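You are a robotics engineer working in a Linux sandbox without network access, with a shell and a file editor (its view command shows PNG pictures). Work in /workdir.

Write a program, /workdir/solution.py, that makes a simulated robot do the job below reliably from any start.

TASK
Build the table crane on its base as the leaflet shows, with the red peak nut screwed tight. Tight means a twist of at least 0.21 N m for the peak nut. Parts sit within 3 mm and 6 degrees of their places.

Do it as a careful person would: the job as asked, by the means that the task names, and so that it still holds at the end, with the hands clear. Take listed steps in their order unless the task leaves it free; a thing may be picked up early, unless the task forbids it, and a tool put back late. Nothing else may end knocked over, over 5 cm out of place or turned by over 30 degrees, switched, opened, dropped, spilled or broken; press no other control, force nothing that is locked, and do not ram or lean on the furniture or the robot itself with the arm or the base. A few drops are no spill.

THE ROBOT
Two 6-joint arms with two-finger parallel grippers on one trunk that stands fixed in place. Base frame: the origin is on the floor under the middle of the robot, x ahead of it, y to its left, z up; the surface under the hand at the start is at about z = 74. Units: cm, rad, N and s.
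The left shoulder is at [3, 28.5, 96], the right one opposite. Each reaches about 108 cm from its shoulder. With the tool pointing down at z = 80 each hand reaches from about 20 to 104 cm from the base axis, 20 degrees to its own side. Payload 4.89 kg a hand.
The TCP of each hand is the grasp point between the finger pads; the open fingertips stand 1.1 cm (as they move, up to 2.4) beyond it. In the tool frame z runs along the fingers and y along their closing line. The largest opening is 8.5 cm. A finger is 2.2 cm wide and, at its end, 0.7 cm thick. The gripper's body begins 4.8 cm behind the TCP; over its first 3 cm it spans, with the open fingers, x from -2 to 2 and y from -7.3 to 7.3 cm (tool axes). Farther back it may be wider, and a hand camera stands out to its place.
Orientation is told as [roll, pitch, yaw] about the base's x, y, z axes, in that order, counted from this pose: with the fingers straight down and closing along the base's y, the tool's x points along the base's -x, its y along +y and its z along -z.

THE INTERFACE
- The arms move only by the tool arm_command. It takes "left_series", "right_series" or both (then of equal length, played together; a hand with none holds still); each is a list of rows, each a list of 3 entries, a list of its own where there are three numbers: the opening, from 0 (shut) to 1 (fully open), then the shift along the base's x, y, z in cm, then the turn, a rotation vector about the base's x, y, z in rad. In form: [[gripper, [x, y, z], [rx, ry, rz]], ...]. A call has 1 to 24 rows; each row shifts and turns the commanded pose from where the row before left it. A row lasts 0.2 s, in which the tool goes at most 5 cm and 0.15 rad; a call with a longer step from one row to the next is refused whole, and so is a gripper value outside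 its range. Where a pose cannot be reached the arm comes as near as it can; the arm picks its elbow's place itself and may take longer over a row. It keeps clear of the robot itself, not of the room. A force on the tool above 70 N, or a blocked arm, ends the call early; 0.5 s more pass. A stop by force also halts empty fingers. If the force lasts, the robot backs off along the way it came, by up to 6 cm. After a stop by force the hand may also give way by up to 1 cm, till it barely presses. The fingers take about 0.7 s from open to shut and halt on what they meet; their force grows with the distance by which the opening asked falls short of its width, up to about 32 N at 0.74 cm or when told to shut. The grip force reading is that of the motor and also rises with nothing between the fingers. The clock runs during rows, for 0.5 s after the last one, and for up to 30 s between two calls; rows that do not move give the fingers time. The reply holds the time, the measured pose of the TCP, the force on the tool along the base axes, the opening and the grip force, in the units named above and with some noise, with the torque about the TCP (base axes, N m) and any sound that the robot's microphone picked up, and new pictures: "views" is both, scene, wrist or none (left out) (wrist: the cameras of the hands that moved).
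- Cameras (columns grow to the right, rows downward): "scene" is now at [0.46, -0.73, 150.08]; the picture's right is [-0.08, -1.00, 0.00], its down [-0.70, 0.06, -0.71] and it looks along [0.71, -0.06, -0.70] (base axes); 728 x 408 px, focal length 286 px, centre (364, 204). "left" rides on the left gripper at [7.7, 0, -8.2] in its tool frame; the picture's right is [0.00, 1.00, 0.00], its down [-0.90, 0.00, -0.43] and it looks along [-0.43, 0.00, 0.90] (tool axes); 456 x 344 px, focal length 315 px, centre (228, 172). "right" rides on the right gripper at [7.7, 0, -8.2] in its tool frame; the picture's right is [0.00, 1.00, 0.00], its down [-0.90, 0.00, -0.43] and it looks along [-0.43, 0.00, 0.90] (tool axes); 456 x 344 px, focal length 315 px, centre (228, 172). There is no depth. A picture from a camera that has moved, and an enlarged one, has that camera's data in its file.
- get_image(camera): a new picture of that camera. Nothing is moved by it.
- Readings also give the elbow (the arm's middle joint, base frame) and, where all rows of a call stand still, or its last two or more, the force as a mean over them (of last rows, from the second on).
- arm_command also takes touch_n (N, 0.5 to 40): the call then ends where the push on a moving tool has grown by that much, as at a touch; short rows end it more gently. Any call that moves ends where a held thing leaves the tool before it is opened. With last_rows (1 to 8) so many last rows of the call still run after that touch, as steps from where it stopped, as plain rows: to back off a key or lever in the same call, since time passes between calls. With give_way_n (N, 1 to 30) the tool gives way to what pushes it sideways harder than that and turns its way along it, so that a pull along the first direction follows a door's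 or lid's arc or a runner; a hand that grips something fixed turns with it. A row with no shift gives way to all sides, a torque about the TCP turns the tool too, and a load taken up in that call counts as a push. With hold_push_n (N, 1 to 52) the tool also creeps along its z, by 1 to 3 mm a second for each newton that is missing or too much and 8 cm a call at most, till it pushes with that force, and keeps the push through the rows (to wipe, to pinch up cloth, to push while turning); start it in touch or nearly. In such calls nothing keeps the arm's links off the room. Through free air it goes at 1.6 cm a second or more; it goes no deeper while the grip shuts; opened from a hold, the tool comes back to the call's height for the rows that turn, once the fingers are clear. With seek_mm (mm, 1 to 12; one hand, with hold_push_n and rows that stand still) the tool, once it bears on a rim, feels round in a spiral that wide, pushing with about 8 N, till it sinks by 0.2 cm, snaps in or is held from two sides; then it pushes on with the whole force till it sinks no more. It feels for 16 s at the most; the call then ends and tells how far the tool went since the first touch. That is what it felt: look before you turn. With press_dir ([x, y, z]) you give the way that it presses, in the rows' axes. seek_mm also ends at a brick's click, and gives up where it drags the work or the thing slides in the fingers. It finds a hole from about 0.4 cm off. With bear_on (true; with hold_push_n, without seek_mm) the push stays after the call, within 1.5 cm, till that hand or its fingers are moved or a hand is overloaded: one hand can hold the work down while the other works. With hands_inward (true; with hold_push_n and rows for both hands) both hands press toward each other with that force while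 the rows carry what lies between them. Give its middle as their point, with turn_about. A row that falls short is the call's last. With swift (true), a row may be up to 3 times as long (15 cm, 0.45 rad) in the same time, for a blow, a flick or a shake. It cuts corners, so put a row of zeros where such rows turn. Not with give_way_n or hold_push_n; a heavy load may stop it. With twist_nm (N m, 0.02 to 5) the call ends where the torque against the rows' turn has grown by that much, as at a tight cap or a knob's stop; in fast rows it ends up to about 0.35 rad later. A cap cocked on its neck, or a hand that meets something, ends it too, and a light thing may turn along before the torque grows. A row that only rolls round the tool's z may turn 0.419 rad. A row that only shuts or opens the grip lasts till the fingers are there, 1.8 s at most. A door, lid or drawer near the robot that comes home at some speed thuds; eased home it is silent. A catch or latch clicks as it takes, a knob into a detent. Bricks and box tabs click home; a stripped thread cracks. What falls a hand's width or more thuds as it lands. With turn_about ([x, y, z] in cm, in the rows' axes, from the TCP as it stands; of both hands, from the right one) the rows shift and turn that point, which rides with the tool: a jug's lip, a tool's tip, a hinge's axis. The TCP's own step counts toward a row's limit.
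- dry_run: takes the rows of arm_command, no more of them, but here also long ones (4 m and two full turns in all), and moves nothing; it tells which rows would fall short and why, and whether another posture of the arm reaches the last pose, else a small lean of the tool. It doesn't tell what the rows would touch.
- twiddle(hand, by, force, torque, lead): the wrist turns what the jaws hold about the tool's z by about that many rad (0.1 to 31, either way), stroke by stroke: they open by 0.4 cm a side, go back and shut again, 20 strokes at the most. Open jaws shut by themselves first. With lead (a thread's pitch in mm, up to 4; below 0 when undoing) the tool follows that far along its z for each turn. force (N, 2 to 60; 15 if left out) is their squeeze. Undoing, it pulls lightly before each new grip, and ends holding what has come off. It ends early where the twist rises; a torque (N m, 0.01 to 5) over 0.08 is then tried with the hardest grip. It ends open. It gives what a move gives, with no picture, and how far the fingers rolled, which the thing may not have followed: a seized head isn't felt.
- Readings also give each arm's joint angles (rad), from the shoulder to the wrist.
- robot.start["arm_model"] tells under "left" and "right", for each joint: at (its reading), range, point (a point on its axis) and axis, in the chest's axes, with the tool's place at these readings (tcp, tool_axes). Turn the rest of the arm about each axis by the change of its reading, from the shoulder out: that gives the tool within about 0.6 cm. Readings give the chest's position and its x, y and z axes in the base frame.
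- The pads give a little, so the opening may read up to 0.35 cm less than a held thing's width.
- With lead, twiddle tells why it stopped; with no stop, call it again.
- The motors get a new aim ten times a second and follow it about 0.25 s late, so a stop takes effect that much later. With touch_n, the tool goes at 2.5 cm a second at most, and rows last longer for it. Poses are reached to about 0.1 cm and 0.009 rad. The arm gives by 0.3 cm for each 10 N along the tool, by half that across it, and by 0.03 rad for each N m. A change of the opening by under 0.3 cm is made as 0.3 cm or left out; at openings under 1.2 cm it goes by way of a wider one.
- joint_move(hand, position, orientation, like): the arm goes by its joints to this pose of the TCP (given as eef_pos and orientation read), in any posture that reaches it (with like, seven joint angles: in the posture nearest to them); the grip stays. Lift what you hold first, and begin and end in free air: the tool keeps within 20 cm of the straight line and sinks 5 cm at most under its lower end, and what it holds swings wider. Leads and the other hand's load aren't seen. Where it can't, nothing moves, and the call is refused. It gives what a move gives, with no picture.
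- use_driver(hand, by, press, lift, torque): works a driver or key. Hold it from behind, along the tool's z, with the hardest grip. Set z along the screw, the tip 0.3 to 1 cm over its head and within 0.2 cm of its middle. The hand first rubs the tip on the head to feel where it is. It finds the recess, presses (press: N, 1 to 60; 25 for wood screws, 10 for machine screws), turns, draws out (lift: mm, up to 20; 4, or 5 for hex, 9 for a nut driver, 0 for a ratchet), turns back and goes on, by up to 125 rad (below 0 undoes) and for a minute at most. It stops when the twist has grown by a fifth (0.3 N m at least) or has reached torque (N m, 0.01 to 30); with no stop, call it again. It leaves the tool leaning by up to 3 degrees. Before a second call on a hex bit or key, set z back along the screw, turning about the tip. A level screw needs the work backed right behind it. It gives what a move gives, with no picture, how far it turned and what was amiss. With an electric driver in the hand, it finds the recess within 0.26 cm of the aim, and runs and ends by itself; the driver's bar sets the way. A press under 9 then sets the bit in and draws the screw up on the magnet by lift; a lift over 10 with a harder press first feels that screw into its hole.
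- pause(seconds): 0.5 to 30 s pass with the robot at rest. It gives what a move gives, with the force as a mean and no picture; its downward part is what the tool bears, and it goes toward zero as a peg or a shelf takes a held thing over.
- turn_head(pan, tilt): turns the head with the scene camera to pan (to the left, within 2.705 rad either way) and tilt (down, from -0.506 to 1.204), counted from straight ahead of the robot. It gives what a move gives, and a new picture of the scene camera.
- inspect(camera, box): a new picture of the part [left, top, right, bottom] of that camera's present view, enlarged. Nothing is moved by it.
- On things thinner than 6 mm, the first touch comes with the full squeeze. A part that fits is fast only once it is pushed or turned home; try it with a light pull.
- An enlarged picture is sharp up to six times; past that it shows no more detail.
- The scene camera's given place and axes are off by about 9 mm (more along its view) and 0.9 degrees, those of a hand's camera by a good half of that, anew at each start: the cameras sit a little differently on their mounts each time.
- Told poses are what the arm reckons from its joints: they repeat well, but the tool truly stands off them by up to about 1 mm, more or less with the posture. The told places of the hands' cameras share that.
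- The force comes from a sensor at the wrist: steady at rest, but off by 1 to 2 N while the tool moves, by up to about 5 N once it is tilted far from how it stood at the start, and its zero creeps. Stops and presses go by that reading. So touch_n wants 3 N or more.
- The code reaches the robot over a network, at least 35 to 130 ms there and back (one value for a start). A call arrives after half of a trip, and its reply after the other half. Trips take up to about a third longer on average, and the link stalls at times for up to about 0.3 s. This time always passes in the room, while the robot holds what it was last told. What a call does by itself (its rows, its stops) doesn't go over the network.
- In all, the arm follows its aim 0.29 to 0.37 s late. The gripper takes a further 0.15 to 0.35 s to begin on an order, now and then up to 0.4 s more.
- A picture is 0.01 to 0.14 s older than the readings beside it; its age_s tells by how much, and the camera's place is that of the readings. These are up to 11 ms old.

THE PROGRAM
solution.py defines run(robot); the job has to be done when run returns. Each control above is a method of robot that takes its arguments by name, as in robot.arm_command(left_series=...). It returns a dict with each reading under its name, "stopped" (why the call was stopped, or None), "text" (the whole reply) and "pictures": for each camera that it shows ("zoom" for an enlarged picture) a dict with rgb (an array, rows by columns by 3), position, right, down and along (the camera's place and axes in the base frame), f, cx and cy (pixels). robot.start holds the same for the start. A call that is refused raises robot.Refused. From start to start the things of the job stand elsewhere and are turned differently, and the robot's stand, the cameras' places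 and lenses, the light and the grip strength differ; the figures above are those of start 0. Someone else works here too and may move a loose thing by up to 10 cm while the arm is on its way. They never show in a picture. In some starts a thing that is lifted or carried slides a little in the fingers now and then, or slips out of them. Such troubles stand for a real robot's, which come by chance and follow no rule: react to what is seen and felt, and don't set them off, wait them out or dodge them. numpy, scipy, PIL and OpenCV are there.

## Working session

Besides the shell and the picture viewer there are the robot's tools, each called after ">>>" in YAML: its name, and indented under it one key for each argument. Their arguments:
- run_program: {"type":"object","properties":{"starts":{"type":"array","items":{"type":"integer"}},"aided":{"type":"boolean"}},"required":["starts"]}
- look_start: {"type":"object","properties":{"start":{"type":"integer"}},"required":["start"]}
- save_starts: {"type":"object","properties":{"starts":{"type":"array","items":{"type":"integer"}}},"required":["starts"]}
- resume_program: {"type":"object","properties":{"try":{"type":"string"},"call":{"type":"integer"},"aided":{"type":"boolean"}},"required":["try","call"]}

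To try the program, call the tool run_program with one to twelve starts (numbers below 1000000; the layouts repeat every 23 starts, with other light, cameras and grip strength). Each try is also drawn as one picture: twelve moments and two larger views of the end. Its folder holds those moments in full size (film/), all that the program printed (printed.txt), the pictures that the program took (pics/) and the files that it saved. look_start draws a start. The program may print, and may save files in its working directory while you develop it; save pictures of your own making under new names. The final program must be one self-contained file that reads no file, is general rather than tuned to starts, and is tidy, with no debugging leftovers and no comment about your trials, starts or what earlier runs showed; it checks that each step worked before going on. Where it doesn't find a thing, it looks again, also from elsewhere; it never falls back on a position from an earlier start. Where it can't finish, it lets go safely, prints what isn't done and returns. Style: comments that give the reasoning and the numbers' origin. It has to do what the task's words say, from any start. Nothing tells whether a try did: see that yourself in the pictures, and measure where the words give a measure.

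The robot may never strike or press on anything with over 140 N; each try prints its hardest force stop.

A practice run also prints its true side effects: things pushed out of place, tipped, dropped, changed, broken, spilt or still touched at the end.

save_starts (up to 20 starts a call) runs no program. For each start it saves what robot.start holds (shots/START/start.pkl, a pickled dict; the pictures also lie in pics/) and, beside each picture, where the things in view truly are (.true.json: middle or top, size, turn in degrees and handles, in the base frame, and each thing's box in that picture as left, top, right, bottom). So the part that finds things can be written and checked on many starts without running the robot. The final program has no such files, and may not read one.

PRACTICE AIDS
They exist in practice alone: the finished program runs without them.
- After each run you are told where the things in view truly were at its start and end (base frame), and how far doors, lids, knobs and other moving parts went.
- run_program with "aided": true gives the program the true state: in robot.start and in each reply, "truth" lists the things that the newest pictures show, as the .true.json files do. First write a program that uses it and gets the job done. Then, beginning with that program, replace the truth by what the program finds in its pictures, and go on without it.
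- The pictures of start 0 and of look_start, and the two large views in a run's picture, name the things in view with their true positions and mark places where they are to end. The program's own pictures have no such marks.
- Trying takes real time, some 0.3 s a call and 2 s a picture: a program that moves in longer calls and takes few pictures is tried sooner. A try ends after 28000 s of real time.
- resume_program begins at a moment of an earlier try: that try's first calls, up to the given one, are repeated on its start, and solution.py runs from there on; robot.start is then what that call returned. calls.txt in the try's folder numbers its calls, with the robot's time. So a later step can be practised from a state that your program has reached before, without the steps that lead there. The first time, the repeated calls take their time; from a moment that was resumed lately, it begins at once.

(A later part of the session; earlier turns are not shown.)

```bash
cd /workdir && cat src/a_head.py src/b_kit.py
```

```text
"""Builds the table crane.

The hand cameras find the parts by fitting measured models of them to the
pictures.  A planner picks hand, grip and way for each part, and sets a part
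down for a new grip where one grip can't serve both ends.  Each part is looked
at before it is taken, in the hand above its place, and again once it is there.

Units are cm, rad and N.  A pose is a 4 x 4 matrix in the robot's base frame.
"""
import collections
import functools
import itertools
import math

import cv2
import numpy as np
from scipy.optimize import least_squares
from scipy.spatial import ConvexHull
from scipy.spatial.transform import Rotation

UP = np.array([0., 0., 1.])
DEG = math.pi / 180


def note(*a):
    pass


class Trouble(Exception):
    """A step went wrong; the text says how."""
    weight = 1    # how much of the patience with one step it uses up


class Dropped(Trouble):
    """The part has left the fingers."""


class Changed(Trouble):
    """Something isn't where the plan has it."""


class Stuck(Trouble):
    """Trying again is unlikely to help."""
    weight = 4


def first(pair):
    return pair[0]


# ------------------------------------------------------------ rigid motions

def unit(v):
    v = np.asarray(v, float)
    return v / np.maximum(np.linalg.norm(v, axis=-1, keepdims=True), 1e-12)


def length(v):
    return float(np.linalg.norm(v))


def turn(vector):
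    """Rotation matrix of a rotation vector (or of a stack of them)."""
    return Rotation.from_rotvec(vector).as_matrix()


def turn_vector(R):
    return Rotation.from_matrix(R).as_rotvec()


def pose(p=(0, 0, 0), R=np.eye(3)):
    p, R = np.asarray(p, float), np.asarray(R, float)
    T = np.zeros(np.broadcast_shapes(p.shape[:-1], R.shape[:-2]) + (4, 4))
    T[..., :3, :3], T[..., :3, 3], T[..., 3, 3] = R, p, 1
    return T


def spin(angle):
    """Pose (or stack of poses) turned about z."""
    return pose(R=turn(np.multiply.outer(angle, UP)))


def inverse(T):
    R = np.swapaxes(T[..., :3, :3], -1, -2)
    return pose(-(R @ T[..., :3, 3:])[..., 0], R)


def apply(T, points):
    return np.asarray(points) @ np.swapaxes(T[..., :3, :3], -1, -2) + T[..., None, :3, 3]


def shifted(T, d):
    return pose(T[..., :3, 3] + d, T[..., :3, :3])


def turned_about(T, point, R):
    return pose(point) @ pose(R=R) @ pose(-np.asarray(point)) @ T


def apart(A, B):
    """Distance and angle between two poses."""
    return length(A[:3, 3] - B[:3, 3]), length(turn_vector(A[:3, :3].T @ B[:3, :3]))


def lean(T):
    """Angle between a pose's z axis and the vertical."""
    return np.arccos(np.clip(T[..., 2, 2], -1, 1))


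def swing(a, b):
    """The least rotation that takes the unit vector a to b."""
    axis = np.cross(a, b)
    if length(axis) < 1e-9:
        axis = np.cross(a, [.6, .8, 0])
    return turn(unit(axis) * math.acos(np.clip(np.dot(a, b), -1, 1)))


# ------------------------------------------------------------------ the kit

def outline(a, b, r, z):
    """Corners of a rectangle with half sides a, b and corner radius r, at height z."""
    if r >= max(a, b):
        t = (np.arange(24) + .5) * math.pi / 12
        xy = r * np.c_[np.cos(t), np.sin(t)]
    else:
        xy = []
        for k, (sx, sy) in enumerate([(1, 1), (-1, 1), (-1, -1), (1, -1)]):
            t = (k + np.linspace(0, 1, 4 if r else 1)) * math.pi / 2
            xy.append(np.c_[sx * (a - r) + r * np.cos(t), sy * (b - r) + r * np.sin(t)])
        xy = np.vstack(xy)
    return np.c_[xy, np.full(len(xy), float(z))]


def block(z0, z1, a, b, r=0.):
    return [(z0, a, b, r), (z1, a, b, r)]


def lathe(*rings):
    return [(z, r, r, r) for z, r in rings]


def spread(half, step):
    """Evenly spread values from -half to half, at most step apart."""
    return np.linspace(-half, half, int(math.ceil(2 * half / step - 1e-6)) + 1)


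def grid(*axes):
    return np.array(list(itertools.product(*axes)), float)


class Shape:
    """A kind of part: edges and colours for the cameras, solids and grips for the planner."""

    def __init__(self, name, turns, colour, step=.15):
        self.name, self.colour, self.step = name, colour, step
        # The turns about z that leave the part looking and fitting the same.
        self.alike = spin(np.arange(turns) * 2 * math.pi / turns)
        self.round = turns > 4
        self.edges, self.pieces, self.hulls, self.prisms = [], [], [], []
        self.balls, self.faces = [], []

    def line(self, a, b, n1, n2, sharp, weight=1.):
        """Sample points of an edge between two faces with the normals n1 and n2."""
        size = length(b - a)
        n = max(1, round(size / self.step))
        for t in (np.arange(n) + .5) / n:
            self.edges.append(np.r_[a + t * (b - a), (b - a) / size, n1, n2, sharp, weight * size / n])

    def body(self, profile, at=(0, 0), colour=None, drawn=1., opaque=True):
        """A convex piece; profile lists (z, half x, half y, corner radius) from below.  drawn: how much its edges count."""
        rings = [outline(a, b, r, z) + [*at, 0] for z, a, b, r in profile]
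        sides = [unit(np.cross(np.roll(lo, -1, 0) - lo, hi - lo)) for lo, hi in zip(rings, rings[1:])]
        m = len(rings[0])
        if drawn:
            normals = [np.tile(-UP, (m, 1))] + sides + [np.tile(UP, (m, 1))]
            for k, i in itertools.product(range(len(rings)), range(m)):
                self.line(rings[k][i], rings[k][(i + 1) % m], normals[k][i], normals[k + 1][i], True, drawn)
                if k:
                    self.line(rings[k - 1][i], rings[k][i], sides[k - 1][i - 1], sides[k - 1][i], m == 4, drawn)
        z0, z1 = profile[0][0], profile[-1][0]
        _, a, b, r = max(profile, key=lambda ring: ring[1])
        half, middle = np.array([a, b, (z1 - z0) / 2]), np.array([*at, (z0 + z1) / 2])
        self.prisms.append(np.r_[middle, half, r])
        # Balls that fill the piece stand for it while it is carried.
        size = np.clip(half.min(), .1, .7)
        for p in grid(*[spread(max(h - size, 0), 1.) for h in half]):
            if prism_distance(p, half, r) < -.6 * size:
                self.balls.append(np.r_[middle + p, size + .1])
        corners = np.vstack(rings)
        self.pieces.append((corners, colour or self.colour))
        if opaque:
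            self.hulls.append((np.unique(ConvexHull(corners).equations.round(5), axis=0), corners, colour or self.colour))
        return self

    def rim(self, z, a, b, r, at=(0, 0), normal=UP):
        """The edge of a hole or a mark in a level face."""
        ring = outline(a, b, r, z) + [*at, 0]
        for p, q in zip(ring, np.roll(ring, -1, 0)):
            self.line(p, q, normal, normal, True)
        return self

    def face(self, axis, middle, half, cost=0.):
        """A block (middle, half sizes) that the pads may take across the given axis."""
        self.faces.append((axis, np.array(middle, float), np.array(half, float), cost))
        return self

    def likest(self, T, other):
        """Of the poses that are alike to T, the one that is turned most like another."""
        poses = T @ self.alike
        return poses[(poses[:, :3, :3] * other[:3, :3]).sum((1, 2)).argmax()]

    def finish(self, weight_at, *downs):
        """downs: for each way in which the part can lie, its direction that then points down; the usual one first."""
        self.edges, self.prisms, self.balls = np.reshape(self.edges, (-1, 14)), np.array(self.prisms), np.array(self.balls)
        corners = np.vstack([corners for corners, _ in self.pieces])
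        self.corners = corners[ConvexHull(corners).vertices]
        self.middle = np.array(weight_at, float)
        self.radius = np.linalg.norm(self.corners - self.middle, axis=1).max()
        self.grips = list_grips(self)
        self.rests = [pose((self.corners @ down).max() * UP, swing(down, -UP)) for down in unit(downs)]
        return self


def prism_distance(p, half, r):
    """Signed distance of points from an upright block with corner radius r, centred on 0."""
    q = np.abs(p) - half
    qx, qy, qz = q[..., 0] + r, q[..., 1] + r, q[..., 2]
    side = np.hypot(np.maximum(qx, 0), np.maximum(qy, 0)) + np.minimum(np.maximum(qx, qy), 0) - r
    return np.hypot(np.maximum(side, 0), np.maximum(qz, 0)) + np.minimum(np.maximum(side, qz), 0)


def make_kit():
    """The kit's parts, as measured in close-ups.  Each origin lies where the part bears on the one below."""
    x, y = np.eye(3)[:2]

    def spigot(z):
        return block(z, z + 1, 1.5, 1.5, .2) + [(z + 1.2, 1.3, 1.3, .1)]

    base = Shape('base', 1, 'dark', .25).body(block(0, 1, 8, 6.5, .6))
    base.body(block(1, 1.6, 2.2, 2.2, .2), colour='orange').body(spigot(1.6), colour='orange')
    for at in grid((-5.8, 5.8), (-2.8, 2.8)):
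        base.body(lathe((1, .3), (3.65, .3), (3.8, .2)), at, 'any')
    base.body(block(1, 1.01, 3.2, .15), (0, -6.2), 'yellow')
    base.face(0, (0, 0, 2.2), (1.5, 1.3, .4)).face(1, (0, 0, 2.2), (1.3, 1.5, .4)).finish((0, 0, .6), -UP)

    slab = Shape('slab', 2, 'stone').body(block(0, 1.6, 1.8, 4.5, .25))
    for at in ((0, -2.8), (0, 2.8)):
        slab.rim(0, .34, .34, .34, at, -UP).rim(1.6, .34, .34, .34, at)
    slab.face(0, (0, 0, .8), (1.8, 4.2, .8)).face(2, (0, 0, .8), (1.8, 4.2, .8), .5).finish((0, 0, .8), -UP, x, y)

    mast = Shape('mast', 4, 'orange').body(block(0, 5.4, 2.2, 2.2, .2)).body(spigot(5.4))
    mast.face(0, (0, 0, 3.9), (2.2, 2, 1.5)).finish((0, 0, 3), -UP, x, UP)

    deck = Shape('deck', 1, 'black').body(block(0, 1.3, 2.2, 2.2, .2)).body(lathe((1.3, 2.68), (1.7, 2.68)))
    deck.body(block(1.8, 2.3, 2.2, 3.8, .1), (0, -1.6))
    deck.body(lathe((2.3, .4), (5.35, .4), (5.5, .3)), colour='any')
    deck.body(lathe((2.3, .3), (3.7, .3), (3.8, .2)), (-1.4, 0), 'any')
    deck.body(block(2.3, 3.15, .7, .7, .15) + [(3.3, .55, .55, .1)], (0, -3.9))
    deck.face(0, (0, 0, 1.5), (2.68, .6, .2))
    deck.finish((0, -.5, 1.6), -UP, (.94, 0, -.33), (-.94, 0, -.33), (0, .94, -.33),
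                (.86, 0, .51), (-.86, 0, .51), (0, .85, .53), (0, -.47, .88))

    jib = Shape('jib', 1, 'orange', .2).body(block(0, 2.2, 2.2, 1.5))
    jib.body(block(0, .4, 4.8, 1.8), (-7, 0)).body(block(.4, 1.2, 4, 1.8), (-7.8, 0))
    jib.body(block(0, 2.2, .2, 1.3), (15.9, 0)).body(block(0, 1, 1.5, 1.4), (17.5, 0))
    # The three chords are six-sided rods, which square bars match only roughly.
    for side, z in ((-1.1, .15), (1.1, .15), (0, 2.05)):
        jib.body(block(z - .15, z + .15, 6.75, .155), (8.95, side), drawn=.3)
    jib.body(block(0, 1.5, 6.75, .9), (8.95, 0), 'any', drawn=0, opaque=False)
    jib.rim(1.2, 1.55, 1.35, 0, (-5.7, 0)).rim(1.2, .65, 1.45, 0, (-8.95, 0)).rim(1.2, .65, 1.45, 0, (-10.75, 0))
    jib.rim(2.2, .45, .45, .45).rim(2.2, .34, .34, .34, (-1.4, 0)).rim(1, .8, .8, .8, (17.5, 0))
    jib.face(1, (0, 0, 1.1), (2.2, 1.5, 1.1)).finish((2, 0, .8), -UP, y, -y, UP)

    nut = Shape('nut', 24, 'red', .1).body(lathe((0, .87), (.5, .87))).body(lathe((.5, 1.39), (1.6, 1.39)))
    nut.body(block(1.6, 3.6, .7, .7, .2), drawn=0, opaque=False)
    nut.body(lathe((3.6, 1), (3.8, 1), (4.4, .2))).rim(0, .45, .45, .45, normal=-UP)
    nut.face(1, (0, 0, 1.05), (.3, 1.39, .55)).finish((0, 0, 1.7), (.98, 0, .18), -UP)

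    hook = Shape('hook', 24, 'yellow', .1).body(lathe((0, 1.2), (1.5, 1.2), (1.6, 1.1)))
    hook.body(lathe((-.9, .55), (-.7, .75), (0, .75))).body(lathe((-2.6, .11), (-.9, .11)), colour='any')
    hook.body(lathe((-3.8, .35), (-3.6, .55), (-2.8, .55), (-2.6, .35)))
    hook.body(lathe((-5, .5), (-3.8, .5)), colour='any', drawn=0, opaque=False)
    hook.face(1, (0, 0, .95), (.3, 1.2, .53)).finish((0, 0, .1), (.98, 0, -.17), UP)

    winch = Shape('winch', 2, 'blue', .1).body([(0, 1.4, 1.2, .1)] + block(.1, 1.2, 1.5, 1.3, .2))
    for side in (-1.15, 1.15):
        winch.body(block(1.2, 2.9, 1.1, .15) + [(3, 1.02, .07, 0)], (0, side))
    winch.body(block(1.3, 2.8, .7, 1), colour='any', drawn=0)
    winch.face(1, (0, 0, 2.1), (1.1, 1.3, .9)).finish((0, 0, 1.3), -UP, y, (.97, 0, .23), UP)

    cab = Shape('cab', 2, 'white', .1).body(block(0, 2.9, 1.5, 1.4, .25) + [(3, 1.42, 1.32, .17)])
    cab.face(0, (0, 0, 1.9), (1.5, 1.15, 1)).face(1, (0, 0, 1.9), (1.25, 1.4, 1)).finish((0, 0, 1.5), -UP, x, y, UP)

    weight = Shape('counterweight', 2, 'stone', .1)
    weight.body([(0, .5, 1.3, .05)] + block(.1, 2.93, .6, 1.4, .1) + [(3, .53, 1.33, .05)])
    weight.face(1, (0, 0, 2), (.5, 1.4, .9)).face(0, (0, 0, 2), (.6, 1.3, .9), .2).finish((0, 0, 1.5), -UP, x, y, UP)

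    # The hook's stand is screwed to the table.
    stand = Shape('stand', 4, 'dark').body(block(0, 5.3, 2, 2, .4)).rim(5.3, .85, .85, .85).finish((0, 0, 2.65), -UP)
    # An A3 sheet, with a margin at its sides; it leans back by 16 degrees or a little more.
    leaflet = Shape('leaflet', 1, 'any').body(block(-1, 30, 1.5, 22.5), (1.5, 0), drawn=0).finish((1.5, 0, 15), -UP)
    return {s.name: s for s in (leaflet, base, mast, jib, deck, stand, slab, cab, winch, nut, hook, weight)}
```

```bash
cd /workdir && cat src/c_body.py src/d_world.py
```

```text
# --------------------------------------------------------- the robot's body

FULL_GAP = 8.53    # the gap that the fingers read when told to open fully
SLACK = .5         # room between each pad and the part as the fingers go round it
# Fingers straight down, closing along the base's y: the zero of the told orientations.
FINGERS_DOWN = np.diag([-1., 1., -1.])


def fingertip(gap):
    """How far the tips stand beyond the TCP.  Each finger swings on a link of 5.7 cm."""
    return math.sqrt(5.7 ** 2 - (gap / 2 - .6) ** 2) - 3.28


def chain(a, b, radius, xs=(0,)):
    """Balls along a link from a to b, given as (y, z) in the tool frame."""
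    steps = np.linspace(0, 1, int(math.dist(a, b) / (1.3 * radius)) + 2)
    return [(x, *(np.array(a) * (1 - t) + np.array(b) * t), radius) for t in steps for x in xs]


def pad_balls(gap):
    """Balls (x, y, z, radius) that fill both pads: 2.2 wide, 3.75 long, 0.7 thick at the end and 1 behind it."""
    y, tip = gap / 2, fingertip(gap)
    one = np.array(chain((y + .37, tip - .33), (y + .37, tip - .6), .37, (-.77, -.26, .26, .77))
                   + chain((y + .52, tip - 1.1), (y + .55, tip - 3.5), .52, (-.62, 0, .62)))
    return np.vstack([one, one * [1, -1, 1, 1]])


def gripper_balls(gap):
    """Balls that fill the rest of the gripper, measured in side views of it."""
    y, tip = gap / 2, fingertip(gap)
    knuckle, corner = (y + .65, tip - 4.3), (y + 2.4, tip - 4.8)
    elbow = (5.4 + .11 * gap, -6.1 - .28 * gap)
    one = np.array(chain(knuckle, (1.3, -7.6), .65, (-1.3, 0, 1.3)) + chain(knuckle, corner, .7, (-.7, .7))
                   + chain(corner, elbow, .8, (-1, 0, 1)) + chain(elbow, (3, -8.3), .9))
    palm = [(x, y, -5.9, 1.15) for x in (-.9, .9) for y in (-1.5, 0, 1.5)] + [(0, -2, -8, 2.2), (0, 2, -8, 2.2)]
    barrel = [(2.3 * math.cos(t), 2.3 * math.sin(t), -11, 1.6) for t in np.arange(8) * math.pi / 4]
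    barrel += [(0, 0, z, 4.2) for z in (-14, -17, -20)]
    cameras = [(8.3, 0, -9.5, 2.1), (5.5, 0, -11.3, 1.2)] + [(-4.3, y, z, 1.4) for y in (-.8, .8) for z in (-9, -11)]
    return np.vstack([one, one * [1, -1, 1, 1], palm, barrel, cameras])


class Grip:
    """A way to hold a part: the tool's pose in the part's frame."""

    def __init__(self, tool, width, cost):
        self.tool, self.width, self.cost = tool, width, cost
        self.pitch = math.acos(np.clip(-tool[2, 2], -1, 1))
        self.open = width + 2 * SLACK


def list_grips(shape):
    """Grips on each pair of faces, from all sides and at several depths."""
    grips = []
    for axis, middle, half, cost in shape.faces:
        width, tip = 2 * half[axis], fingertip(2 * half[axis])
        spots = middle + grid(*[[0] if k == axis else spread(half[k] - .05, .12) for k in range(3)])
        # A good grip has 3.5 cm^2 of the face under the pads, or all of a smaller one.
        size = 4 * np.prod(half) / half[axis]
        enough = min(3.5 / size, 1)
        balls = np.vstack([pad_balls(width + 2 * SLACK), gripper_balls(width)])
        start = -UP if axis < 2 else np.array([1., 0, 0])
        # A half turn of the part stands in for a half turn of the hand.
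        signs = (1,) if len(shape.alike) > 1 and axis < 2 else (1, -1)
        for sign, angle in itertools.product(signs, np.arange(-170, 181, 10) * DEG):
            y = sign * np.eye(3)[axis]
            z = turn(angle * y) @ start
            R = np.c_[np.cross(y, z), y, z]
            # The small round parts need the pads off centre, to keep their corners off the table when tilted.
            slides = (0, -.35, .35) if shape.round and 25 * DEG < abs(angle) < 65 * DEG else (0,)
            for depth, slide in itertools.product((1.3, .9, .55, .25, 0, -.3), slides):
                tool = pose(middle + R @ [slide, 0, depth - tip], R)
                local = apply(inverse(tool), spots)
                under = (np.abs(local[:, 0]) < 1.1) & (local[:, 2] < tip) & (local[:, 2] > tip - 3.75)
                share = min(under.mean() / enough, 1)
                if share < (.7 if size < 1.3 else .37):
                    continue
                points = apply(tool, balls[:, :3])
                if min((prism_distance(points - p[:3], p[3:6], p[6]) - balls[:, 3]).min() for p in shape.prisms) > .25:
                    # Seen along its axis, a round part doesn't show how it leans in the fingers.
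                    blind = shape.round and abs(unit(apply(tool, [[7.7, 0, -8.2]])[0] - middle)[2]) > .9
                    grips.append(Grip(tool, width, cost + 1 - share + .05 * abs(depth - .9) + .1 * abs(slide) + .6 * blind))
    return grips


class Arm:
    """The arm's links, from the robot's own model.  The elbow stays up and the wrist points outward."""

    def __init__(self, start, side):
        model, chest = start['arm_model'][side], np.array(start['chest position'])
        root, shoulder, _, elbow, wrist1, wrist2, wrist3 = np.array(model['point']) + chest
        across = np.array(model['axis'][1])
        self.root = root
        self.offsets = [(p - root) @ across for p in (shoulder, elbow, wrist2)]
        self.upper = length(np.cross(elbow - shoulder, across))
        self.fore = length(np.cross(wrist1 - elbow, across))
        z = np.array(model['tool_axes'][2])
        self.wrist = length(np.cross(wrist3 - wrist2, z))
        self.hand = (np.array(model['tcp']) + chest - wrist2) @ z
        self.roll_limit = model['range'][6][1] - .08

    def frame(self, p, z):
        """For tools at p pointing along z: the wrist's centre, the arm plane's normal, the wrist link's direction."""
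        centre = p - self.hand * z
        d = centre - self.root
        far = np.maximum(np.hypot(d[:, 0], d[:, 1]), 20)
        heading = np.arctan2(d[:, 1], d[:, 0]) - np.arcsin(self.offsets[2] / far)
        across = np.c_[-np.sin(heading), np.cos(heading), 0 * heading]
        return centre, across, unit(np.cross(z, across))

    def rolls(self, T):
        """The last joint's angle: zero with the camera on the robot's side."""
        link = self.frame(T[:, :3, 3], T[:, :3, 2])[2]
        return np.arctan2((link * T[:, :3, 1]).sum(1), -(link * T[:, :3, 0]).sum(1))

    def tools(self, p, z, roll):
        link = self.frame(p, z)[2]
        side = np.cross(link, z)
        c, s = np.cos(roll)[:, None], np.sin(roll)[:, None]
        return pose(p, np.stack([s * side - c * link, c * side + s * link, z], 2))

    def spare(self, T):
        """How much farther the arm could stretch; negative also where the wrist can't take the pose."""
        centre, across, link = self.frame(T[:, :3, 3], T[:, :3, 2])
        span = np.linalg.norm(centre - self.wrist * link - self.offsets[2] * across - self.root, axis=1)
        # Within 30 degrees of the plane's normal the wrist swings wildly for small turns of the tool.
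        wrist_ok = (np.abs((T[:, :3, 2] * across).sum(1)) < .87) & (np.abs(self.rolls(T)) < self.roll_limit)
        return np.where(wrist_ok & (span > 25), self.upper + self.fore - span, -1.)

    def balls(self, T):
        """Centres (poses x balls x 3) and radii of balls that cover the arm from the elbow to the wrist."""
        centre, across, link = self.frame(T[:, :3, 3], T[:, :3, 2])
        second = centre - self.wrist * link
        first = second + (self.offsets[1] - self.offsets[2]) * across
        shoulder = self.root + self.offsets[1] * across
        span = np.linalg.norm(first - shoulder, axis=1, keepdims=True)
        out = (first - shoulder) / span
        along = np.minimum((span ** 2 + self.upper ** 2 - self.fore ** 2) / (2 * span), self.upper)
        elbow = shoulder + along * out + np.sqrt(self.upper ** 2 - along ** 2) * np.cross(out, across)
        inward = unit(second - first)
        centres = [centre, centre - 2.5 * T[:, :3, 2], centre - 5 * link, second, second - 2.5 * link,
                   first - 2.5 * inward, first + 4 * inward, first + 8 * inward]
        centres += [first + t * (elbow - first) for t in np.linspace(0, 1, 10)]
        return np.stack(centres, 1), np.r_[np.full(8, 4.8), np.linspace(4.8, 5.5, 9), 7.5]


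# ------------------------------------------------- the table and what is on it

class Step:
    """One part of the crane: its kind, the earlier part that takes it, and its place in that part's frame."""

    def __init__(self, name, on, at, depth, push):
        self.name, self.on, self.at = name, on, np.array(at, float)
        self.depth = depth    # how far it slides from the first possible touch to its seat
        self.push = push      # the force to seat it with; the tower would lean under more than 3 N beside its axis


# The leaflet's order.  The base is part 0; its x runs along the jib, its FRONT stripe is at -y.
STEPS = [Step('slab', 0, (5.8, 0, 1), 2.8, 12), Step('slab', 0, (-5.8, 0, 1), 2.8, 12),
         Step('slab', 0, (5.8, 0, 2.6), 1.2, 12), Step('slab', 0, (-5.8, 0, 2.6), 1.2, 12),
         Step('mast', 0, (0, 0, 1.6), 1.2, 12), Step('mast', 5, (0, 0, 5.4), 1.2, 10), Step('mast', 6, (0, 0, 5.4), 1.2, 10),
         Step('deck', 7, (0, 0, 5.4), 1.2, 10), Step('jib', 8, (0, 0, 2.3), 3.2, 8), Step('nut', 9, (0, 0, 2.2), 1, 3),
         Step('winch', 9, (-5.7, 0, .4), .8, 0), Step('cab', 8, (0, -3.9, 2.3), 1, 0), Step('hook', 9, (17.5, 0, 1), 5, 0),
         Step('counterweight', 9, (-8.95, 0, .4), .8, 0), Step('counterweight', 9, (-10.75, 0, .4), .8, 0)]
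COUNTS = collections.Counter(['base', 'stand'] + [step.name for step in STEPS])
JIB, NUT = 9, 10    # their numbers in the crane
SEATED = .35        # under half of the shallowest fit's depth
THREAD = .75        # the nut meets its thread this far above its seat


def heading(T):
    return math.atan2(T[1, 0], T[0, 0])


def upright(T, z=None):
    """A pose without its lean; at another height, if one is given."""
    return shifted(spin(heading(T)), np.r_[T[:2, 3], T[2, 3] if z is None else z])


def seat(step, below):
    """A step's pose on the part below: upright, whatever that part's slight lean."""
    return shifted(spin(heading(below)), apply(below, step.at[None])[0])


class Thing:
    """One part, where it is believed to be."""

    def __init__(self, shape, T, resting=True):
        self.shape, self.pose = shape, T
        self.resting = resting    # it lies flat on a known floor, as against leaning on something

    @property
    def middle(self):
        return apply(self.pose, self.shape.middle[None])[0]

    @property
    def balls(self):
        return apply(self.pose, self.shape.balls[:, :3])[None], self.shape.balls[:, 3]


class World:
    def __init__(self, table):
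        self.table = table
        self.kit = make_kit()
        self.things = []
        self.crane = []                  # the base and the parts built on it, in order
        self.spots = np.zeros((0, 2))    # places on the table where a part may be set down

    def all(self, name):
        return [t for t in self.things if t.shape.name == name]

    def loose(self, name=None):
        return [t for t in self.things if t.shape.grips and t not in self.crane and name in (None, t.shape.name)]

    def others(self, *things):
        return [t for t in self.things if t not in things]

    def foreseen(self, base=None):
        """The whole crane as it will stand; on the base where it is, or on one at another pose."""
        parts = list(self.crane) if base is None else [Thing(self.kit['base'], base)]
        for step in STEPS[len(parts) - 1:]:
            parts.append(Thing(self.kit[step.name], seat(step, parts[step.on].pose)))
        return parts

    @property
    def step(self):
        """The step that comes next; None once all are done."""
        return STEPS[len(self.crane) - 1] if 0 < len(self.crane) <= len(STEPS) else None

    @property
    def place(self):
        return seat(self.step, self.crane[self.step.on].pose)

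    def adopt(self, thing):
        """Counts a part as built in, if it sits in the next step's place.  Gives whether it does."""
        name, place = thing.shape.name, self.place
        T = thing.shape.likest(thing.pose, place)
        aside, height = length(T[:2, 3] - place[:2, 3]), T[2, 3] - place[2, 3]
        askew = lean(T) if thing.shape.round else apart(T, place)[1]
        if name != self.step.name or askew > 5 * DEG or aside > SEATED or not -SEATED < height < SEATED + THREAD * (name == 'nut'):
            return False
        # The jib hangs a little askew until the nut is tight; the other parts sit level.
        thing.pose = T if name == 'jib' else upright(T, None if name == 'nut' else place[2, 3])
        thing.resting = True
        self.crane.append(thing)
        return True

    def shift(self, thing, T):
        """Gives a thing a new pose, and takes along what is built on it."""
        change, thing.pose = T @ inverse(thing.pose), T
        for step, part in zip(STEPS, self.crane[1:]):
            if self.crane[step.on] is thing:
                self.shift(part, change @ part.pose)

    def room(self, points, radii, things, floor=0.):
        """For each set of balls (sets x balls x 3), its least distance, up to 3 cm, from the things and from a floor over the table."""
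        # The table's height is known best of all, so room above it counts double.
        room = np.minimum(2 * (points[..., 2] - radii - self.table - np.reshape(floor, (-1, 1))) - .15, 3)
        for thing in things:
            near = np.linalg.norm(points - thing.middle, axis=-1) < thing.shape.radius + radii + 3
            if near.any():
                prisms = thing.shape.prisms
                local = apply(inverse(thing.pose), points[near])[:, None] - prisms[:, :3]
                distance = prism_distance(local, prisms[:, 3:6], prisms[:, 6]).min(1)
                room[near] = np.minimum(room[near], distance - np.broadcast_to(radii, near.shape)[near])
        return room.min(-1)

    def part_room(self, thing, things):
        return self.room(*thing.balls, things, -9)[0]

    def hand_room(self, arm, tools, gap, things, load=None, floor=0.):
        """The least room round the arm and its load (balls in the tool frame) for each tool pose."""
        if len(tools) > 200:
            return np.concatenate([self.hand_room(arm, tools[k:k + 200], gap, things, load, np.resize(floor, len(tools))[k:k + 200])
                                   for k in range(0, len(tools), 200)])
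        # The farther from the pads, the less exact the model; the balls grow by that doubt.
        balls = [pad_balls(gap), gripper_balls(gap) + [0, 0, 0, .25]]
        balls = np.vstack(balls if load is None else balls + [load])
        centres, radii = arm.balls(tools)
        points = np.concatenate([apply(tools, balls[:, :3]), centres], 1)
        return self.room(points, np.r_[balls[:, 3], radii + .7], things, floor)


def carried(shape, tool_in_part):
    """The balls of a held part, in the tool frame."""
    return np.c_[apply(inverse(tool_in_part), shape.balls[:, :3]), shape.balls[:, 3]]
```

```bash
cd /workdir && cat src/e_hand.py src/f_plan.py
```

```text
# ------------------------------------------------------------------- a hand

ROW_CM, ROW_RAD = 4.6, .138    # a little under what a row may do


def line(A, B):
    """Poses from A to B, finely spaced, along a straight line and about one axis."""
    distance, angle = apart(A, B)
    t = np.linspace(0, 1, int(max(distance / .5, angle / .015)) + 2)[:, None]
    R = turn(t * turn_vector(B[:3, :3] @ A[:3, :3].T)) @ A[:3, :3]
    return pose(A[:3, 3] * (1 - t) + B[:3, 3] * t, R)


def row_poses(leg, slow=1.):
    """Picks the rows' ends from finely spaced poses.  The first and last row are short: the arm lags and would cut corners."""
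    turns = np.linalg.norm(turn_vector(leg[1:, :3, :3] @ np.swapaxes(leg[:-1, :3, :3], 1, 2)), axis=1)
    shifts = np.linalg.norm(np.diff(leg[:, :3, 3], axis=0), axis=1)
    clock = np.r_[0, np.cumsum(np.maximum(shifts / ROW_CM, turns / ROW_RAD) * slow + 1e-9)]
    if clock[-1] < .35:
        return leg[-1:]
    shares = np.r_[.35, np.ones(max(0, math.ceil(clock[-1] - .7))), .35]
    poses = []
    for at in np.interp(np.cumsum(shares) / shares.sum() * clock[-1], clock, np.arange(len(leg))):
        i = min(int(at), len(leg) - 2)
        A, B, t = leg[i], leg[i + 1], at - i
        poses.append(pose(A[:3, 3] * (1 - t) + B[:3, 3] * t, turn(t * turn_vector(B[:3, :3] @ A[:3, :3].T)) @ A[:3, :3]))
    return np.array(poses)


class Hand:
    def __init__(self, robot, side):
        self.robot, self.side = robot, side
        self.arm = Arm(robot.start, side)
        # Where it waits: beside its shoulder, high up, out of the other arm's way.
        self.rest = self.arm.tools(np.array([[42, 48 if side == 'left' else -48, 108.]]), -UP[None], np.zeros(1))[0]
        self.opening = 1.
        self.holds = None    # the part in the fingers
        self.grip = None     # the tool's pose in that part's frame
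        self.width = 0.      # the part's width between the pads
        self.offset = np.zeros(3)    # from its told position to the true one
        self.read(robot.start)
        picture = robot.start['pictures'][side]
        # Pixel centres lie half a pixel off the told coordinates.
        self.lens = picture['f'], np.array([picture['cx'], picture['cy']]) - .5, np.array(picture['rgb'].shape[1::-1])
        axes = Rotation.from_matrix(np.array([picture[k] for k in ('right', 'down', 'along')]).T).as_matrix()
        self.mount = inverse(self.tool) @ pose(picture['position'], axes)
        self.white = np.full(3, 150, np.float32)    # what the table's green last made of white

    def look(self):
        rgb = self.robot.get_image(camera=self.side)['pictures'][self.side]['rgb']
        return View(self, self.tool, self.gap).expose(rgb)

    def read(self, reply):
        R = Rotation.from_euler('xyz', reply[self.side + '_orientation']).as_matrix()
        self.tool = pose(reply[self.side + '_eef_pos'] + self.offset, R @ FINGERS_DOWN)
        self.gap = reply[self.side + '_finger_gap']
        self.force = np.array(reply[self.side + '_wrist_force'])
        if self.holds:
            self.holds.pose = self.tool @ inverse(self.grip)
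        return reply

    def rows(self, rows, **options):
        """Runs rows of (shift, turn); tells why they were stopped, if they were."""
        series = [[self.opening, [float(x) for x in shift], [float(x) for x in angle]] for shift, angle in rows]
        reply = self.read(self.robot.arm_command(**{self.side + '_series': series}, **options))
        if self.holds and (self.gap < .5 or 'left the tool' in (reply['stopped'] or '')):
            raise Dropped('the %s has left the fingers' % self.holds.shape.name)
        return reply['stopped']

    def follow(self, legs, slow=1., **options):
        """Moves along the legs.  A row of rest at the end lets the arm settle on its aim."""
        poses = np.concatenate([row_poses(leg, slow) for leg in legs] + [legs[-1][-1:]])
        before = np.concatenate([legs[0][:1], poses[:-1]])
        rows = list(zip(poses[:, :3, 3] - before[:, :3, 3],
                        turn_vector(poses[:, :3, :3] @ np.swapaxes(before[:, :3, :3], 1, 2))))
        for part in np.array_split(np.arange(len(rows)), math.ceil(len(rows) / 24)):
            stopped = self.rows([rows[i] for i in part], **options)
            if stopped:
                return stopped
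        return None

    def straight(self, T, slow=1., **options):
        return self.follow([line(self.tool, T)], slow, **options)

    @property
    def load(self):
        return carried(self.holds.shape, self.grip) if self.holds else None

    def set_gap(self, gap):
        """Sets the fingers and waits for them.  A gap of 0 grips with full force."""
        self.opening = min(gap / FULL_GAP, 1.)
        self.rows([(np.zeros(3), np.zeros(3))])


# ------------------------------------------------------------------ planning

MOST_TILT = 62 * DEG    # beyond this the wrist comes down to the table
LEAST_SPARE = .5        # stretch kept in hand, as the elbow is slow near straight
WAY_ROOM = 1.3          # room kept on the way between places
LOOSE_HEIGHT = 6.6      # the tallest loose part
CARRY = 3.              # what one more carry costs, as against a poor grip or a tilted hand
LIFT = 2.5              # height above a grip or a place at which a way begins or ends


def tilts(tools):
    return np.arccos(np.clip(-tools[..., 2, 2], -1, 1))


def level_pads(shape, tools, roll=0.):
    """Whether the pads close about level.  A round part would roll away from others; one with flat sides may lie askew."""
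    return np.abs(tools[:, 2, 1]) < (.1 if shape.round else .55) + roll


def arm_line(arm, A, B):
    """Poses from A to B with the last joint turning evenly, so that it never meets its end stop."""
    roll = arm.rolls(np.array([A, B]))
    angle = abs(roll[1] - roll[0]) + 1.2 * length(A[:3, 2] - B[:3, 2])
    t = np.linspace(0, 1, int(max(apart(A, B)[0] / 1.2, angle / .07)) + 2)
    mixed = np.multiply.outer(1 - t, A) + np.multiply.outer(t, B)
    return arm.tools(mixed[:, :3, 3], unit(mixed[:, :3, 2]), roll[0] * (1 - t) + roll[1] * t)


def find_way(world, arm, A, B, gap, things, load=None):
    """Legs of a short, free way from A to B, or None.  If it can, it passes above any loose part, as one may have been moved."""
    return way_above(world, arm, A, B, gap, things, load, LOOSE_HEIGHT) or way_above(world, arm, A, B, gap, things, load, 0)


def way_above(world, arm, A, B, gap, things, load, height):
    ends = np.array([A, B])
    end_room = world.hand_room(arm, ends, gap, things, load)
    end_spare = min(arm.spare(ends).min(), LEAST_SPARE) - .05
    rolls = arm.rolls(ends)
    known = {}

    def free(P, Q):
        key = P.tobytes() + Q.tobytes()
        if key not in known:
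            leg = arm_line(arm, P, Q)
            known[key] = None
            if arm.spare(leg).min() > end_spare:
                # Near its ends a way can't have more room than they have.
                away = np.linalg.norm(leg[:, None, :3, 3] - ends[:, :3, 3], axis=2)
                needed = np.minimum(WAY_ROOM, (np.minimum(end_room - .1, .6) + .07 * away).min(1))
                floor = np.clip(1.5 * (np.linalg.norm(leg[:, None, :2, 3] - ends[:, :2, 3], axis=2).min(1) - 5), 0, height)
                if all((world.hand_room(arm, leg[k], gap, things, load, floor[k]) >= needed[k]).all()
                       for k in (slice(2, None, 5), slice(None))):
                    known[key] = leg
        return known[key]

    def corner(k, d, tilt=1.):
        """End k shifted by d, with that share of its tilt, and drawn in toward the shoulder as far as the reach demands."""
        p = ends[k, :3, 3] + d - np.arange(0, 25, 1.5)[:, None] * unit((ends[k, :3, 3] - arm.root) * [1, 1, 0])
        tools = arm.tools(p, np.tile(unit(ends[k, :3, 2] * [tilt, tilt, 1]), (len(p), 1)), np.full(len(p), rolls[k]))
        return tools[np.argmax(arm.spare(tools) > LEAST_SPARE + .3)]

    def ways():
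        yield [A, B]
        low = min(A[2, 3], B[2, 3])
        levels = world.table + np.array([7, 10, 13, 17, 22, 28, 34, 40, 47])
        for z in levels[levels > low + 1]:
            above = [corner(k, (z - T[2, 3]) * UP) if z > T[2, 3] + .5 else T for k, T in enumerate(ends)]
            yield from ([A, above[0], B], [A, above[1], B], [A, *above, B])
        # A hand that is tilted far may have to be righted before it can swing round.
        for z in levels[levels > low + 4][::2]:
            above = [corner(k, max(z - T[2, 3], 0) * UP) for k, T in enumerate(ends)]
            righted = [corner(k, max(z - T[2, 3], 0) * UP, .4) for k, T in enumerate(ends)]
            yield [A, above[0], *righted, above[1], B]
        # Out from under the jib, or round the tower: corners drawn by lot.
        lots = np.random.default_rng(0)
        exits = [[corner(k, d) for d in lots.uniform([-16, -16, 0], [8, 16, 14], (40, 3))] for k in (0, 1)]
        exits = [[T] + [Q for Q in drawn if free(*[(T, Q), (Q, T)][k]) is not None][:6]
                 for k, (T, drawn) in enumerate(zip(ends, exits))]
        for P, Q, z in itertools.product(*exits, levels[[3, 6, 8]]):
            above = [corner(k, T[:3, 3] - ends[k, :3, 3] + max(z - T[2, 3], 0) * UP) for k, T in enumerate((P, Q))]
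            yield [A, P, *above, Q, B]

    for stops in ways():
        pairs = [(P, Q) for P, Q in zip(stops, stops[1:]) if sum(apart(P, Q)) > 1e-3] or [(A, B)]
        if all(free(P, Q) is not None for P, Q in pairs):
            return [free(P, Q) for P, Q in pairs]
    return None


def stance_costs(world, arm, shape, T, grips, things, rise, rolls=(0,), shut_cost=.6):
    """For each grip on a part at T: the cost of the best tool pose (inf if there is none), and that pose.

    The hand has to be free to rise that far from it.  A roll tips the hand about its x axis for more reach;
    the part then rights itself between the closing pads.  shut_cost is paid where the way straight up is barred.
    """
    tips = [pose([0, 0, fingertip(g.width) - .5]) for g in grips]
    rolled = np.array([[g.tool @ tip @ pose([0, 0, -g.width / 2 * abs(a)], turn([a, 0, 0])) @ inverse(tip)
                        for a in rolls] for g, tip in zip(grips, tips)])
    tools = (T @ shape.alike[None, :, None] @ rolled[:, None]).reshape(-1, 4, 4)
    count = len(shape.alike) * len(rolls)
    roll = np.abs(np.resize(rolls, len(tools)))
    ok = (tilts(tools) < MOST_TILT) & level_pads(shape, tools, roll)
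    cost = np.full(len(tools), np.inf)
    high = [t for t in things if t.middle[2] > world.table + LOOSE_HEIGHT]
    for gap in {g.open for g in grips}:
        i = np.flatnonzero(ok & np.repeat([g.open == gap for g in grips], count))
        spare = np.minimum(arm.spare(tools[i]), arm.spare(shifted(tools[i], rise * UP)))
        i, spare = i[spare > LEAST_SPARE], spare[spare > LEAST_SPARE]
        room = np.full(len(i), np.inf)
        for up in (0, rise / 2, rise):
            if len(i):
                room = np.minimum(room, world.hand_room(arm, shifted(tools[i], up * UP), gap, things))
                i, spare, room = i[room > .15], spare[room > .15], room[room > .15]
        if len(i):
            shut = np.min([world.hand_room(arm, shifted(tools[i], up * UP), gap, high) for up in (7, 12, 17, 22)], 0) < .8
            cost[i] = (.8 * tilts(tools[i]) ** 2 + 8 * roll[i] + .6 * np.maximum(0, 1 - room / .6) + np.where(shut, shut_cost, 0)
                       + .4 * np.maximum(0, 1 - spare / 2.5) + .03 * arm.rolls(tools[i]) ** 2)
    cost, tools = cost.reshape(len(grips), count), tools.reshape(len(grips), count, 4, 4)
    best = cost.argmin(1)
    return cost.min(1), tools[np.arange(len(grips)), best]


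class Move:
    """One carry: a hand takes a part with a grip at pick and lets go of it at place; if final, that is on the crane."""

    def __init__(self, cost, hand, thing, grip, pick, place, final):
        self.cost, self.hand, self.thing, self.grip = cost, hand, thing, grip
        self.pick, self.place, self.final = pick, place, final


class Planner:
    def __init__(self, world, hands):
        self.world, self.hands = world, hands
        self.cleared = {}    # for each part, where it lay when it was last found to stay within reach
        self.failed = []     # tool poses at which something went wrong

    def next_move(self):
        """The next carry: one that makes room for later steps if that is needed, else one that serves this step."""
        world = self.world
        number = len(world.crane)
        step = STEPS[number - 1]
        move = self.bring_base() if number == 1 else self.rescue() if step.name in ('mast', 'deck', 'jib') else None
        if move:
            return move
        places = self.places(number, world.things)
        picks = {thing: self.picks(thing, world.others(thing)) for thing in world.loose(step.name)}
        moves = [move for thing in picks for move in self.direct(thing, picks[thing], places)]
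        for move in sorted(moves, key=lambda move: move.cost)[:6]:
            if self.passable(move, picks[move.thing], step.depth + 1):
                return move
        for thing in picks:
            move = self.detour(thing, picks[thing], places) or self.make_room(thing)
            if move:
                return move
        raise Stuck(('no hand can take the %s to its place' if picks else 'the %s is nowhere to be seen') % step.name)

    def passable(self, move, picks, rise):
        """Whether there are ways to the part and on to its place.  If there is none to it, that pick is struck off."""
        world, hand, shape, above = self.world, move.hand, move.thing.shape, shifted(move.pick, LIFT * UP)
        if not find_way(world, hand.arm, hand.rest, above, move.grip.open, world.things):
            costs, tools = picks[hand]
            costs[np.abs(tools - move.pick)[:, :3, :3].max((1, 2)) < .1] = np.inf
            return False
        return bool(find_way(world, hand.arm, above, shifted(move.place, rise * UP), move.grip.width,
                             world.others(move.thing), carried(shape, move.grip.tool)))

    def places(self, number, things, crane=None):
        """Options to put in the part with this number.  The wrist turns the nut, so that has to be held from straight above."""
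        step, part = STEPS[number - 1], (crane or self.world.foreseen())[number]
        return self.options(part.shape, part.pose, things, step.depth + 1, .01 if step.name == 'nut' else math.pi)

    def turn_of(self, thing):
        """The number of the last step that could want this part."""
        return max(number for number, step in enumerate(STEPS, 1) if step.name == thing.shape.name)

    def put_aside(self, thing):
        """A move to a spot where a part can be had when its turn comes."""
        world, number = self.world, self.turn_of(thing)
        ahead = world.foreseen()[len(world.crane):number]
        places = self.places(number, world.others(*world.loose()) + ahead)
        return self.detour(thing, self.picks(thing, world.others(thing)), places, ahead)

    def rescue(self):
        """A move for a part that the growing crane would shut in."""
        world = self.world
        for thing in world.loose():
            number = self.turn_of(thing)
            if number > len(world.crane) and length(thing.middle - self.cleared.get(thing, 0)) > .5:
                gone = [t for t in world.loose() if self.turn_of(t) < number]
                then = world.others(thing, *gone) + world.foreseen()[len(world.crane):number]
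                self.cleared[thing] = thing.middle
                # A grip that only just works may not work by then; at a cost of 1.3 the hand is tilted by about 50 degrees.
                now = min(cost.min() for cost, _ in self.picks(thing, world.others(thing, *gone)).values())
                fair = self.within_reach(thing, then, max(1.3, now + .5))
                move = None if fair else self.put_aside(thing) or self.make_room(thing)
                if move:
                    del self.cleared[thing]
                    return move
        return None

    def within_reach(self, thing, things, limit=np.inf):
        """Whether a hand can take a part, at less than that cost, and bring it out."""
        for hand, (cost, tools) in self.picks(thing, things).items():
            for k in np.argsort(cost)[:2]:
                grip = thing.shape.grips[k]
                if cost[k] < limit and find_way(self.world, hand.arm, shifted(tools[k], LIFT * UP), hand.rest, grip.width,
                                              things, carried(thing.shape, grip.tool)):
                    return True
        return False

    def make_room(self, thing):
        """A move that takes a neighbour away, if neighbours are what keeps the hands off a part."""
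        world = self.world
        gaps = {t: world.part_room(thing, [t]) + length(t.middle - thing.middle) / 5 for t in world.loose() if t is not thing}
        near = sorted((t for t in gaps if gaps[t] < 6), key=gaps.get)
        if self.within_reach(thing, world.others(thing)) or not self.within_reach(thing, world.others(thing, *near)):
            return None
        alone = [t for t in near if self.within_reach(thing, world.others(thing, t))]
        return next(filter(None, map(self.put_aside, alone + near)), None)

    def bring_base(self):
        """A move that slides the base, as little as may be, to where the hands reach all of the crane."""
        world = self.world
        base = world.crane[0]
        fixed = world.others(base, *world.loose())

        def serves(T):
            crane = world.foreseen(T)
            return all(min(cost.min() for cost, _ in self.places(n, fixed + crane[:n], crane).values()) < 1.1
                       for n in (10, 11, 15, 14, 12, 13))

        def in_the_way(shift):
            path = [Thing(base.shape, shifted(base.pose, t * shift)) for t in np.linspace(0, 1, int(length(shift)) + 2)[1:]]
            return [t for t in world.others(base) if world.part_room(t, path) < min(.8, world.part_room(t, [base]) - .05)]

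        if serves(base.pose):
            return None
        shifts = grid(np.arange(-18, 1, 1.5), np.arange(-15, 16, 1.5), (0,))
        # Putting a part out of the way counts as much as 4 cm more of sliding.
        blocks = [in_the_way(shift) for shift in shifts]
        for k in np.argsort([length(shift) + 4 * len(things) for shift, things in zip(shifts, blocks)]):
            T = shifted(base.pose, shifts[k])
            if not set(blocks[k]) & set(fixed) and serves(T):
                if blocks[k]:
                    move = self.put_aside(blocks[k][0])
                else:
                    things = world.others(base)
                    picks = self.picks(base, things)
                    hand = min(picks, key=lambda h: picks[h][0].min())
                    best = picks[hand][0].argmin()
                    pick = picks[hand][1][best]
                    move = Move(0, hand, base, base.shape.grips[best], pick, shifted(pick, shifts[k]), False)
                if move and np.isfinite(move.cost):
                    return move
        return None

    def options(self, shape, T, things, rise=LIFT, pitch=math.pi, **more):
        """For each hand, the cost of every grip on a part at T, and the tool poses."""
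        ks = [k for k, g in enumerate(shape.grips) if g.pitch <= pitch]
        found = {}
        for hand in self.hands:
            cost, tools = np.full(len(shape.grips), np.inf), np.zeros((len(shape.grips), 4, 4))
            cost[ks], tools[ks] = stance_costs(self.world, hand.arm, shape, T, [shape.grips[k] for k in ks], things, rise, **more)
            for tool in self.failed:
                cost += (np.abs(tools - tool)[:, :3] < [.3, .3, .3, 1.5]).all((1, 2))
            found[hand] = (cost, tools)
        return found

    def picks(self, thing, things):
        """Options to take a part where it is, with rolled hands if no level hand does well."""
        found = self.options(thing.shape, thing.pose, things)
        if min(cost.min() for cost, _ in found.values()) > .8:
            found = self.options(thing.shape, thing.pose, things, rolls=np.arange(-15, 16, 5) * DEG)
        own = np.array([g.cost for g in thing.shape.grips])
        return {hand: (cost + own, tools) for hand, (cost, tools) in found.items()}

    def direct(self, thing, picks, places):
        """Moves that take a part to its place with one grip, the best first."""
        moves = []
        for hand in self.hands:
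            cost = picks[hand][0] + places[hand][0]
            moves += [Move(cost[k], hand, thing, thing.shape.grips[k], picks[hand][1][k], places[hand][1][k], True)
                      for k in np.argsort(cost)[:4] if np.isfinite(cost[k])]
        return sorted(moves, key=lambda move: move.cost)

    def free_spots(self, thing, things, count=14):
        """Well spaced spots on the table, those with much room and near the part first."""
        points = np.c_[self.world.spots, np.full(len(self.world.spots), self.world.table)]
        room = np.full(len(points), 9. + thing.shape.radius)
        for other in things:
            room = np.minimum(room, np.linalg.norm(points[:, None, :2] - other.balls[0][:, ::3, :2], axis=2).min(1))
        merit = room - .08 * np.linalg.norm(points - thing.middle, axis=1) - .15 * np.maximum(points[:, 0] - 74, 0)
        spots = []
        while len(spots) < count and merit.max() > -np.inf:
            spots.append(points[merit.argmax()])
            merit[np.linalg.norm(points - spots[-1], axis=1) < 6] = -np.inf
        return spots

    def detour(self, thing, picks, places, ahead=()):
        """A move that sets a part down where, or as, it is fewer carries from its place.

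        ahead: parts of the crane that will stand by then.
        """
        shape, world = thing.shape, self.world
        own = np.array([g.cost for g in shape.grips])
        levels = np.array([rest_costs(shape, k) for k in range(len(shape.rests))])
        # What is still to pay once the part is held with a grip: its place, or another rest and so on.
        onward = {hand: places[hand][0] + own for hand in self.hands}
        for _ in shape.rests:
            from_rest = (levels + np.minimum(*onward.values())).min(1)
            by_table = (levels + from_rest[:, None]).min(0) + own + CARRY
            onward = {hand: np.minimum(cost, by_table) for hand, cost in onward.items()}
        now, then = world.others(thing), world.others(thing) + list(ahead)
        ideals = (levels + np.minimum(*(cost for cost, _ in picks.values()))).min(1) + from_rest
        spots = self.free_spots(thing, then)
        best = None
        for r in np.argsort(ideals):
            for rank, spot in enumerate(spots):
                if np.isinf(ideals[r]) or best and best.cost < ideals[r] + .15 * rank:
                    break
                for yaw in np.arange(0, 360, 30) * DEG:
                    T = lying(shape, shape.rests[r], yaw, spot)
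                    if world.part_room(Thing(shape, T), then) < 1.5:
                        continue
                    cost, hand, k, tool = self.best_stance(shape, T, now, levels[r], {h: picks[h][0] for h in picks})
                    if np.isfinite(cost) and not (best and cost + from_rest[r] > best.cost):
                        cost += self.best_stance(shape, T, then, levels[r], onward, shut_cost=5)[0] + .05 * rank
                        move = Move(cost, hand, thing, shape.grips[k], picks[hand][1][k], tool, False)
                        if cost < (best.cost if best else np.inf) and self.passable(move, picks, LIFT):
                            best = move
        return best

    def way_down(self, hand):
        """The tool pose at which a hand can set down what it holds, just as it holds it."""
        thing, things = hand.holds, self.world.others(hand.holds)
        shape, grip = thing.shape, Grip(hand.grip, hand.width, 0)
        for spot in self.free_spots(thing, things):
            for rest in shape.rests:
                poses = [lying(shape, rest, yaw, spot) for yaw in np.arange(0, 360, 30) * DEG]
                found = [stance_costs(self.world, hand.arm, shape, T, [grip], things, LIFT, shut_cost=np.inf)
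                         for T in poses if self.world.part_room(Thing(shape, T), things) > 1.5]
                found = [(cost[0], tools[0]) for cost, tools in found if np.isfinite(cost[0])]
                if found:
                    return min(found, key=first)[1]
        # It fits none of its rests, so it is lowered under an upright hand and left to topple.
        for spot in self.free_spots(thing, things):
            tool = hand.arm.tools(spot[None], -UP[None], np.zeros(1))[0]
            reach = max(apply(inverse(hand.grip), shape.corners)[:, 2].max(), fingertip(hand.width) + .3)
            if self.world.hand_room(hand.arm, shifted(tool, (reach + LIFT) * UP)[None], grip.open, things, hand.load)[0] > 1:
                return shifted(tool, reach * UP)
        raise Stuck('there is no place to set the %s down' % shape.name)

    def best_stance(self, shape, T, things, least, dues, **more):
        """Tries the most promising grips on a part at T.  Gives cost (with its dues), hand, grip number and tool pose."""
        best = (np.inf, None, None, None)
        for hand in self.hands:
            promise = least + dues[hand]
            ks = [k for k in np.argsort(promise)[:6] if np.isfinite(promise[k])]
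            if ks:
                cost, tools = stance_costs(self.world, hand.arm, shape, T, [shape.grips[k] for k in ks], things, LIFT, **more)
                cost += dues[hand][ks]
                if cost.min() < best[0]:
                    best = (cost.min(), hand, ks[cost.argmin()], tools[cost.argmin()])
        return best


def lying(shape, rest, yaw, spot):
    """The pose of a part in one of its rests, with its middle over a spot."""
    T = spin(yaw) @ rest
    return shifted(T, spot - apply(T, shape.middle[None])[..., 0, :] * [1, 1, 0])


@functools.lru_cache(None)
def rest_costs(shape, number):
    """What each grip costs at the least on a part in one of its rests on an empty table."""
    costs = []
    for grip in shape.grips:
        tools = shape.rests[number] @ shape.alike @ grip.tool
        balls = np.vstack([pad_balls(grip.open), gripper_balls(grip.open) + [0, 0, 0, .25]])
        low = (apply(tools, balls[:, :3])[..., 2] - balls[:, 3]).min(1)
        ok = (tilts(tools) < MOST_TILT) & level_pads(shape, tools) & (low > .15)
        costs.append(np.where(ok, .8 * tilts(tools) ** 2, np.inf).min())
    return np.array(costs)
```

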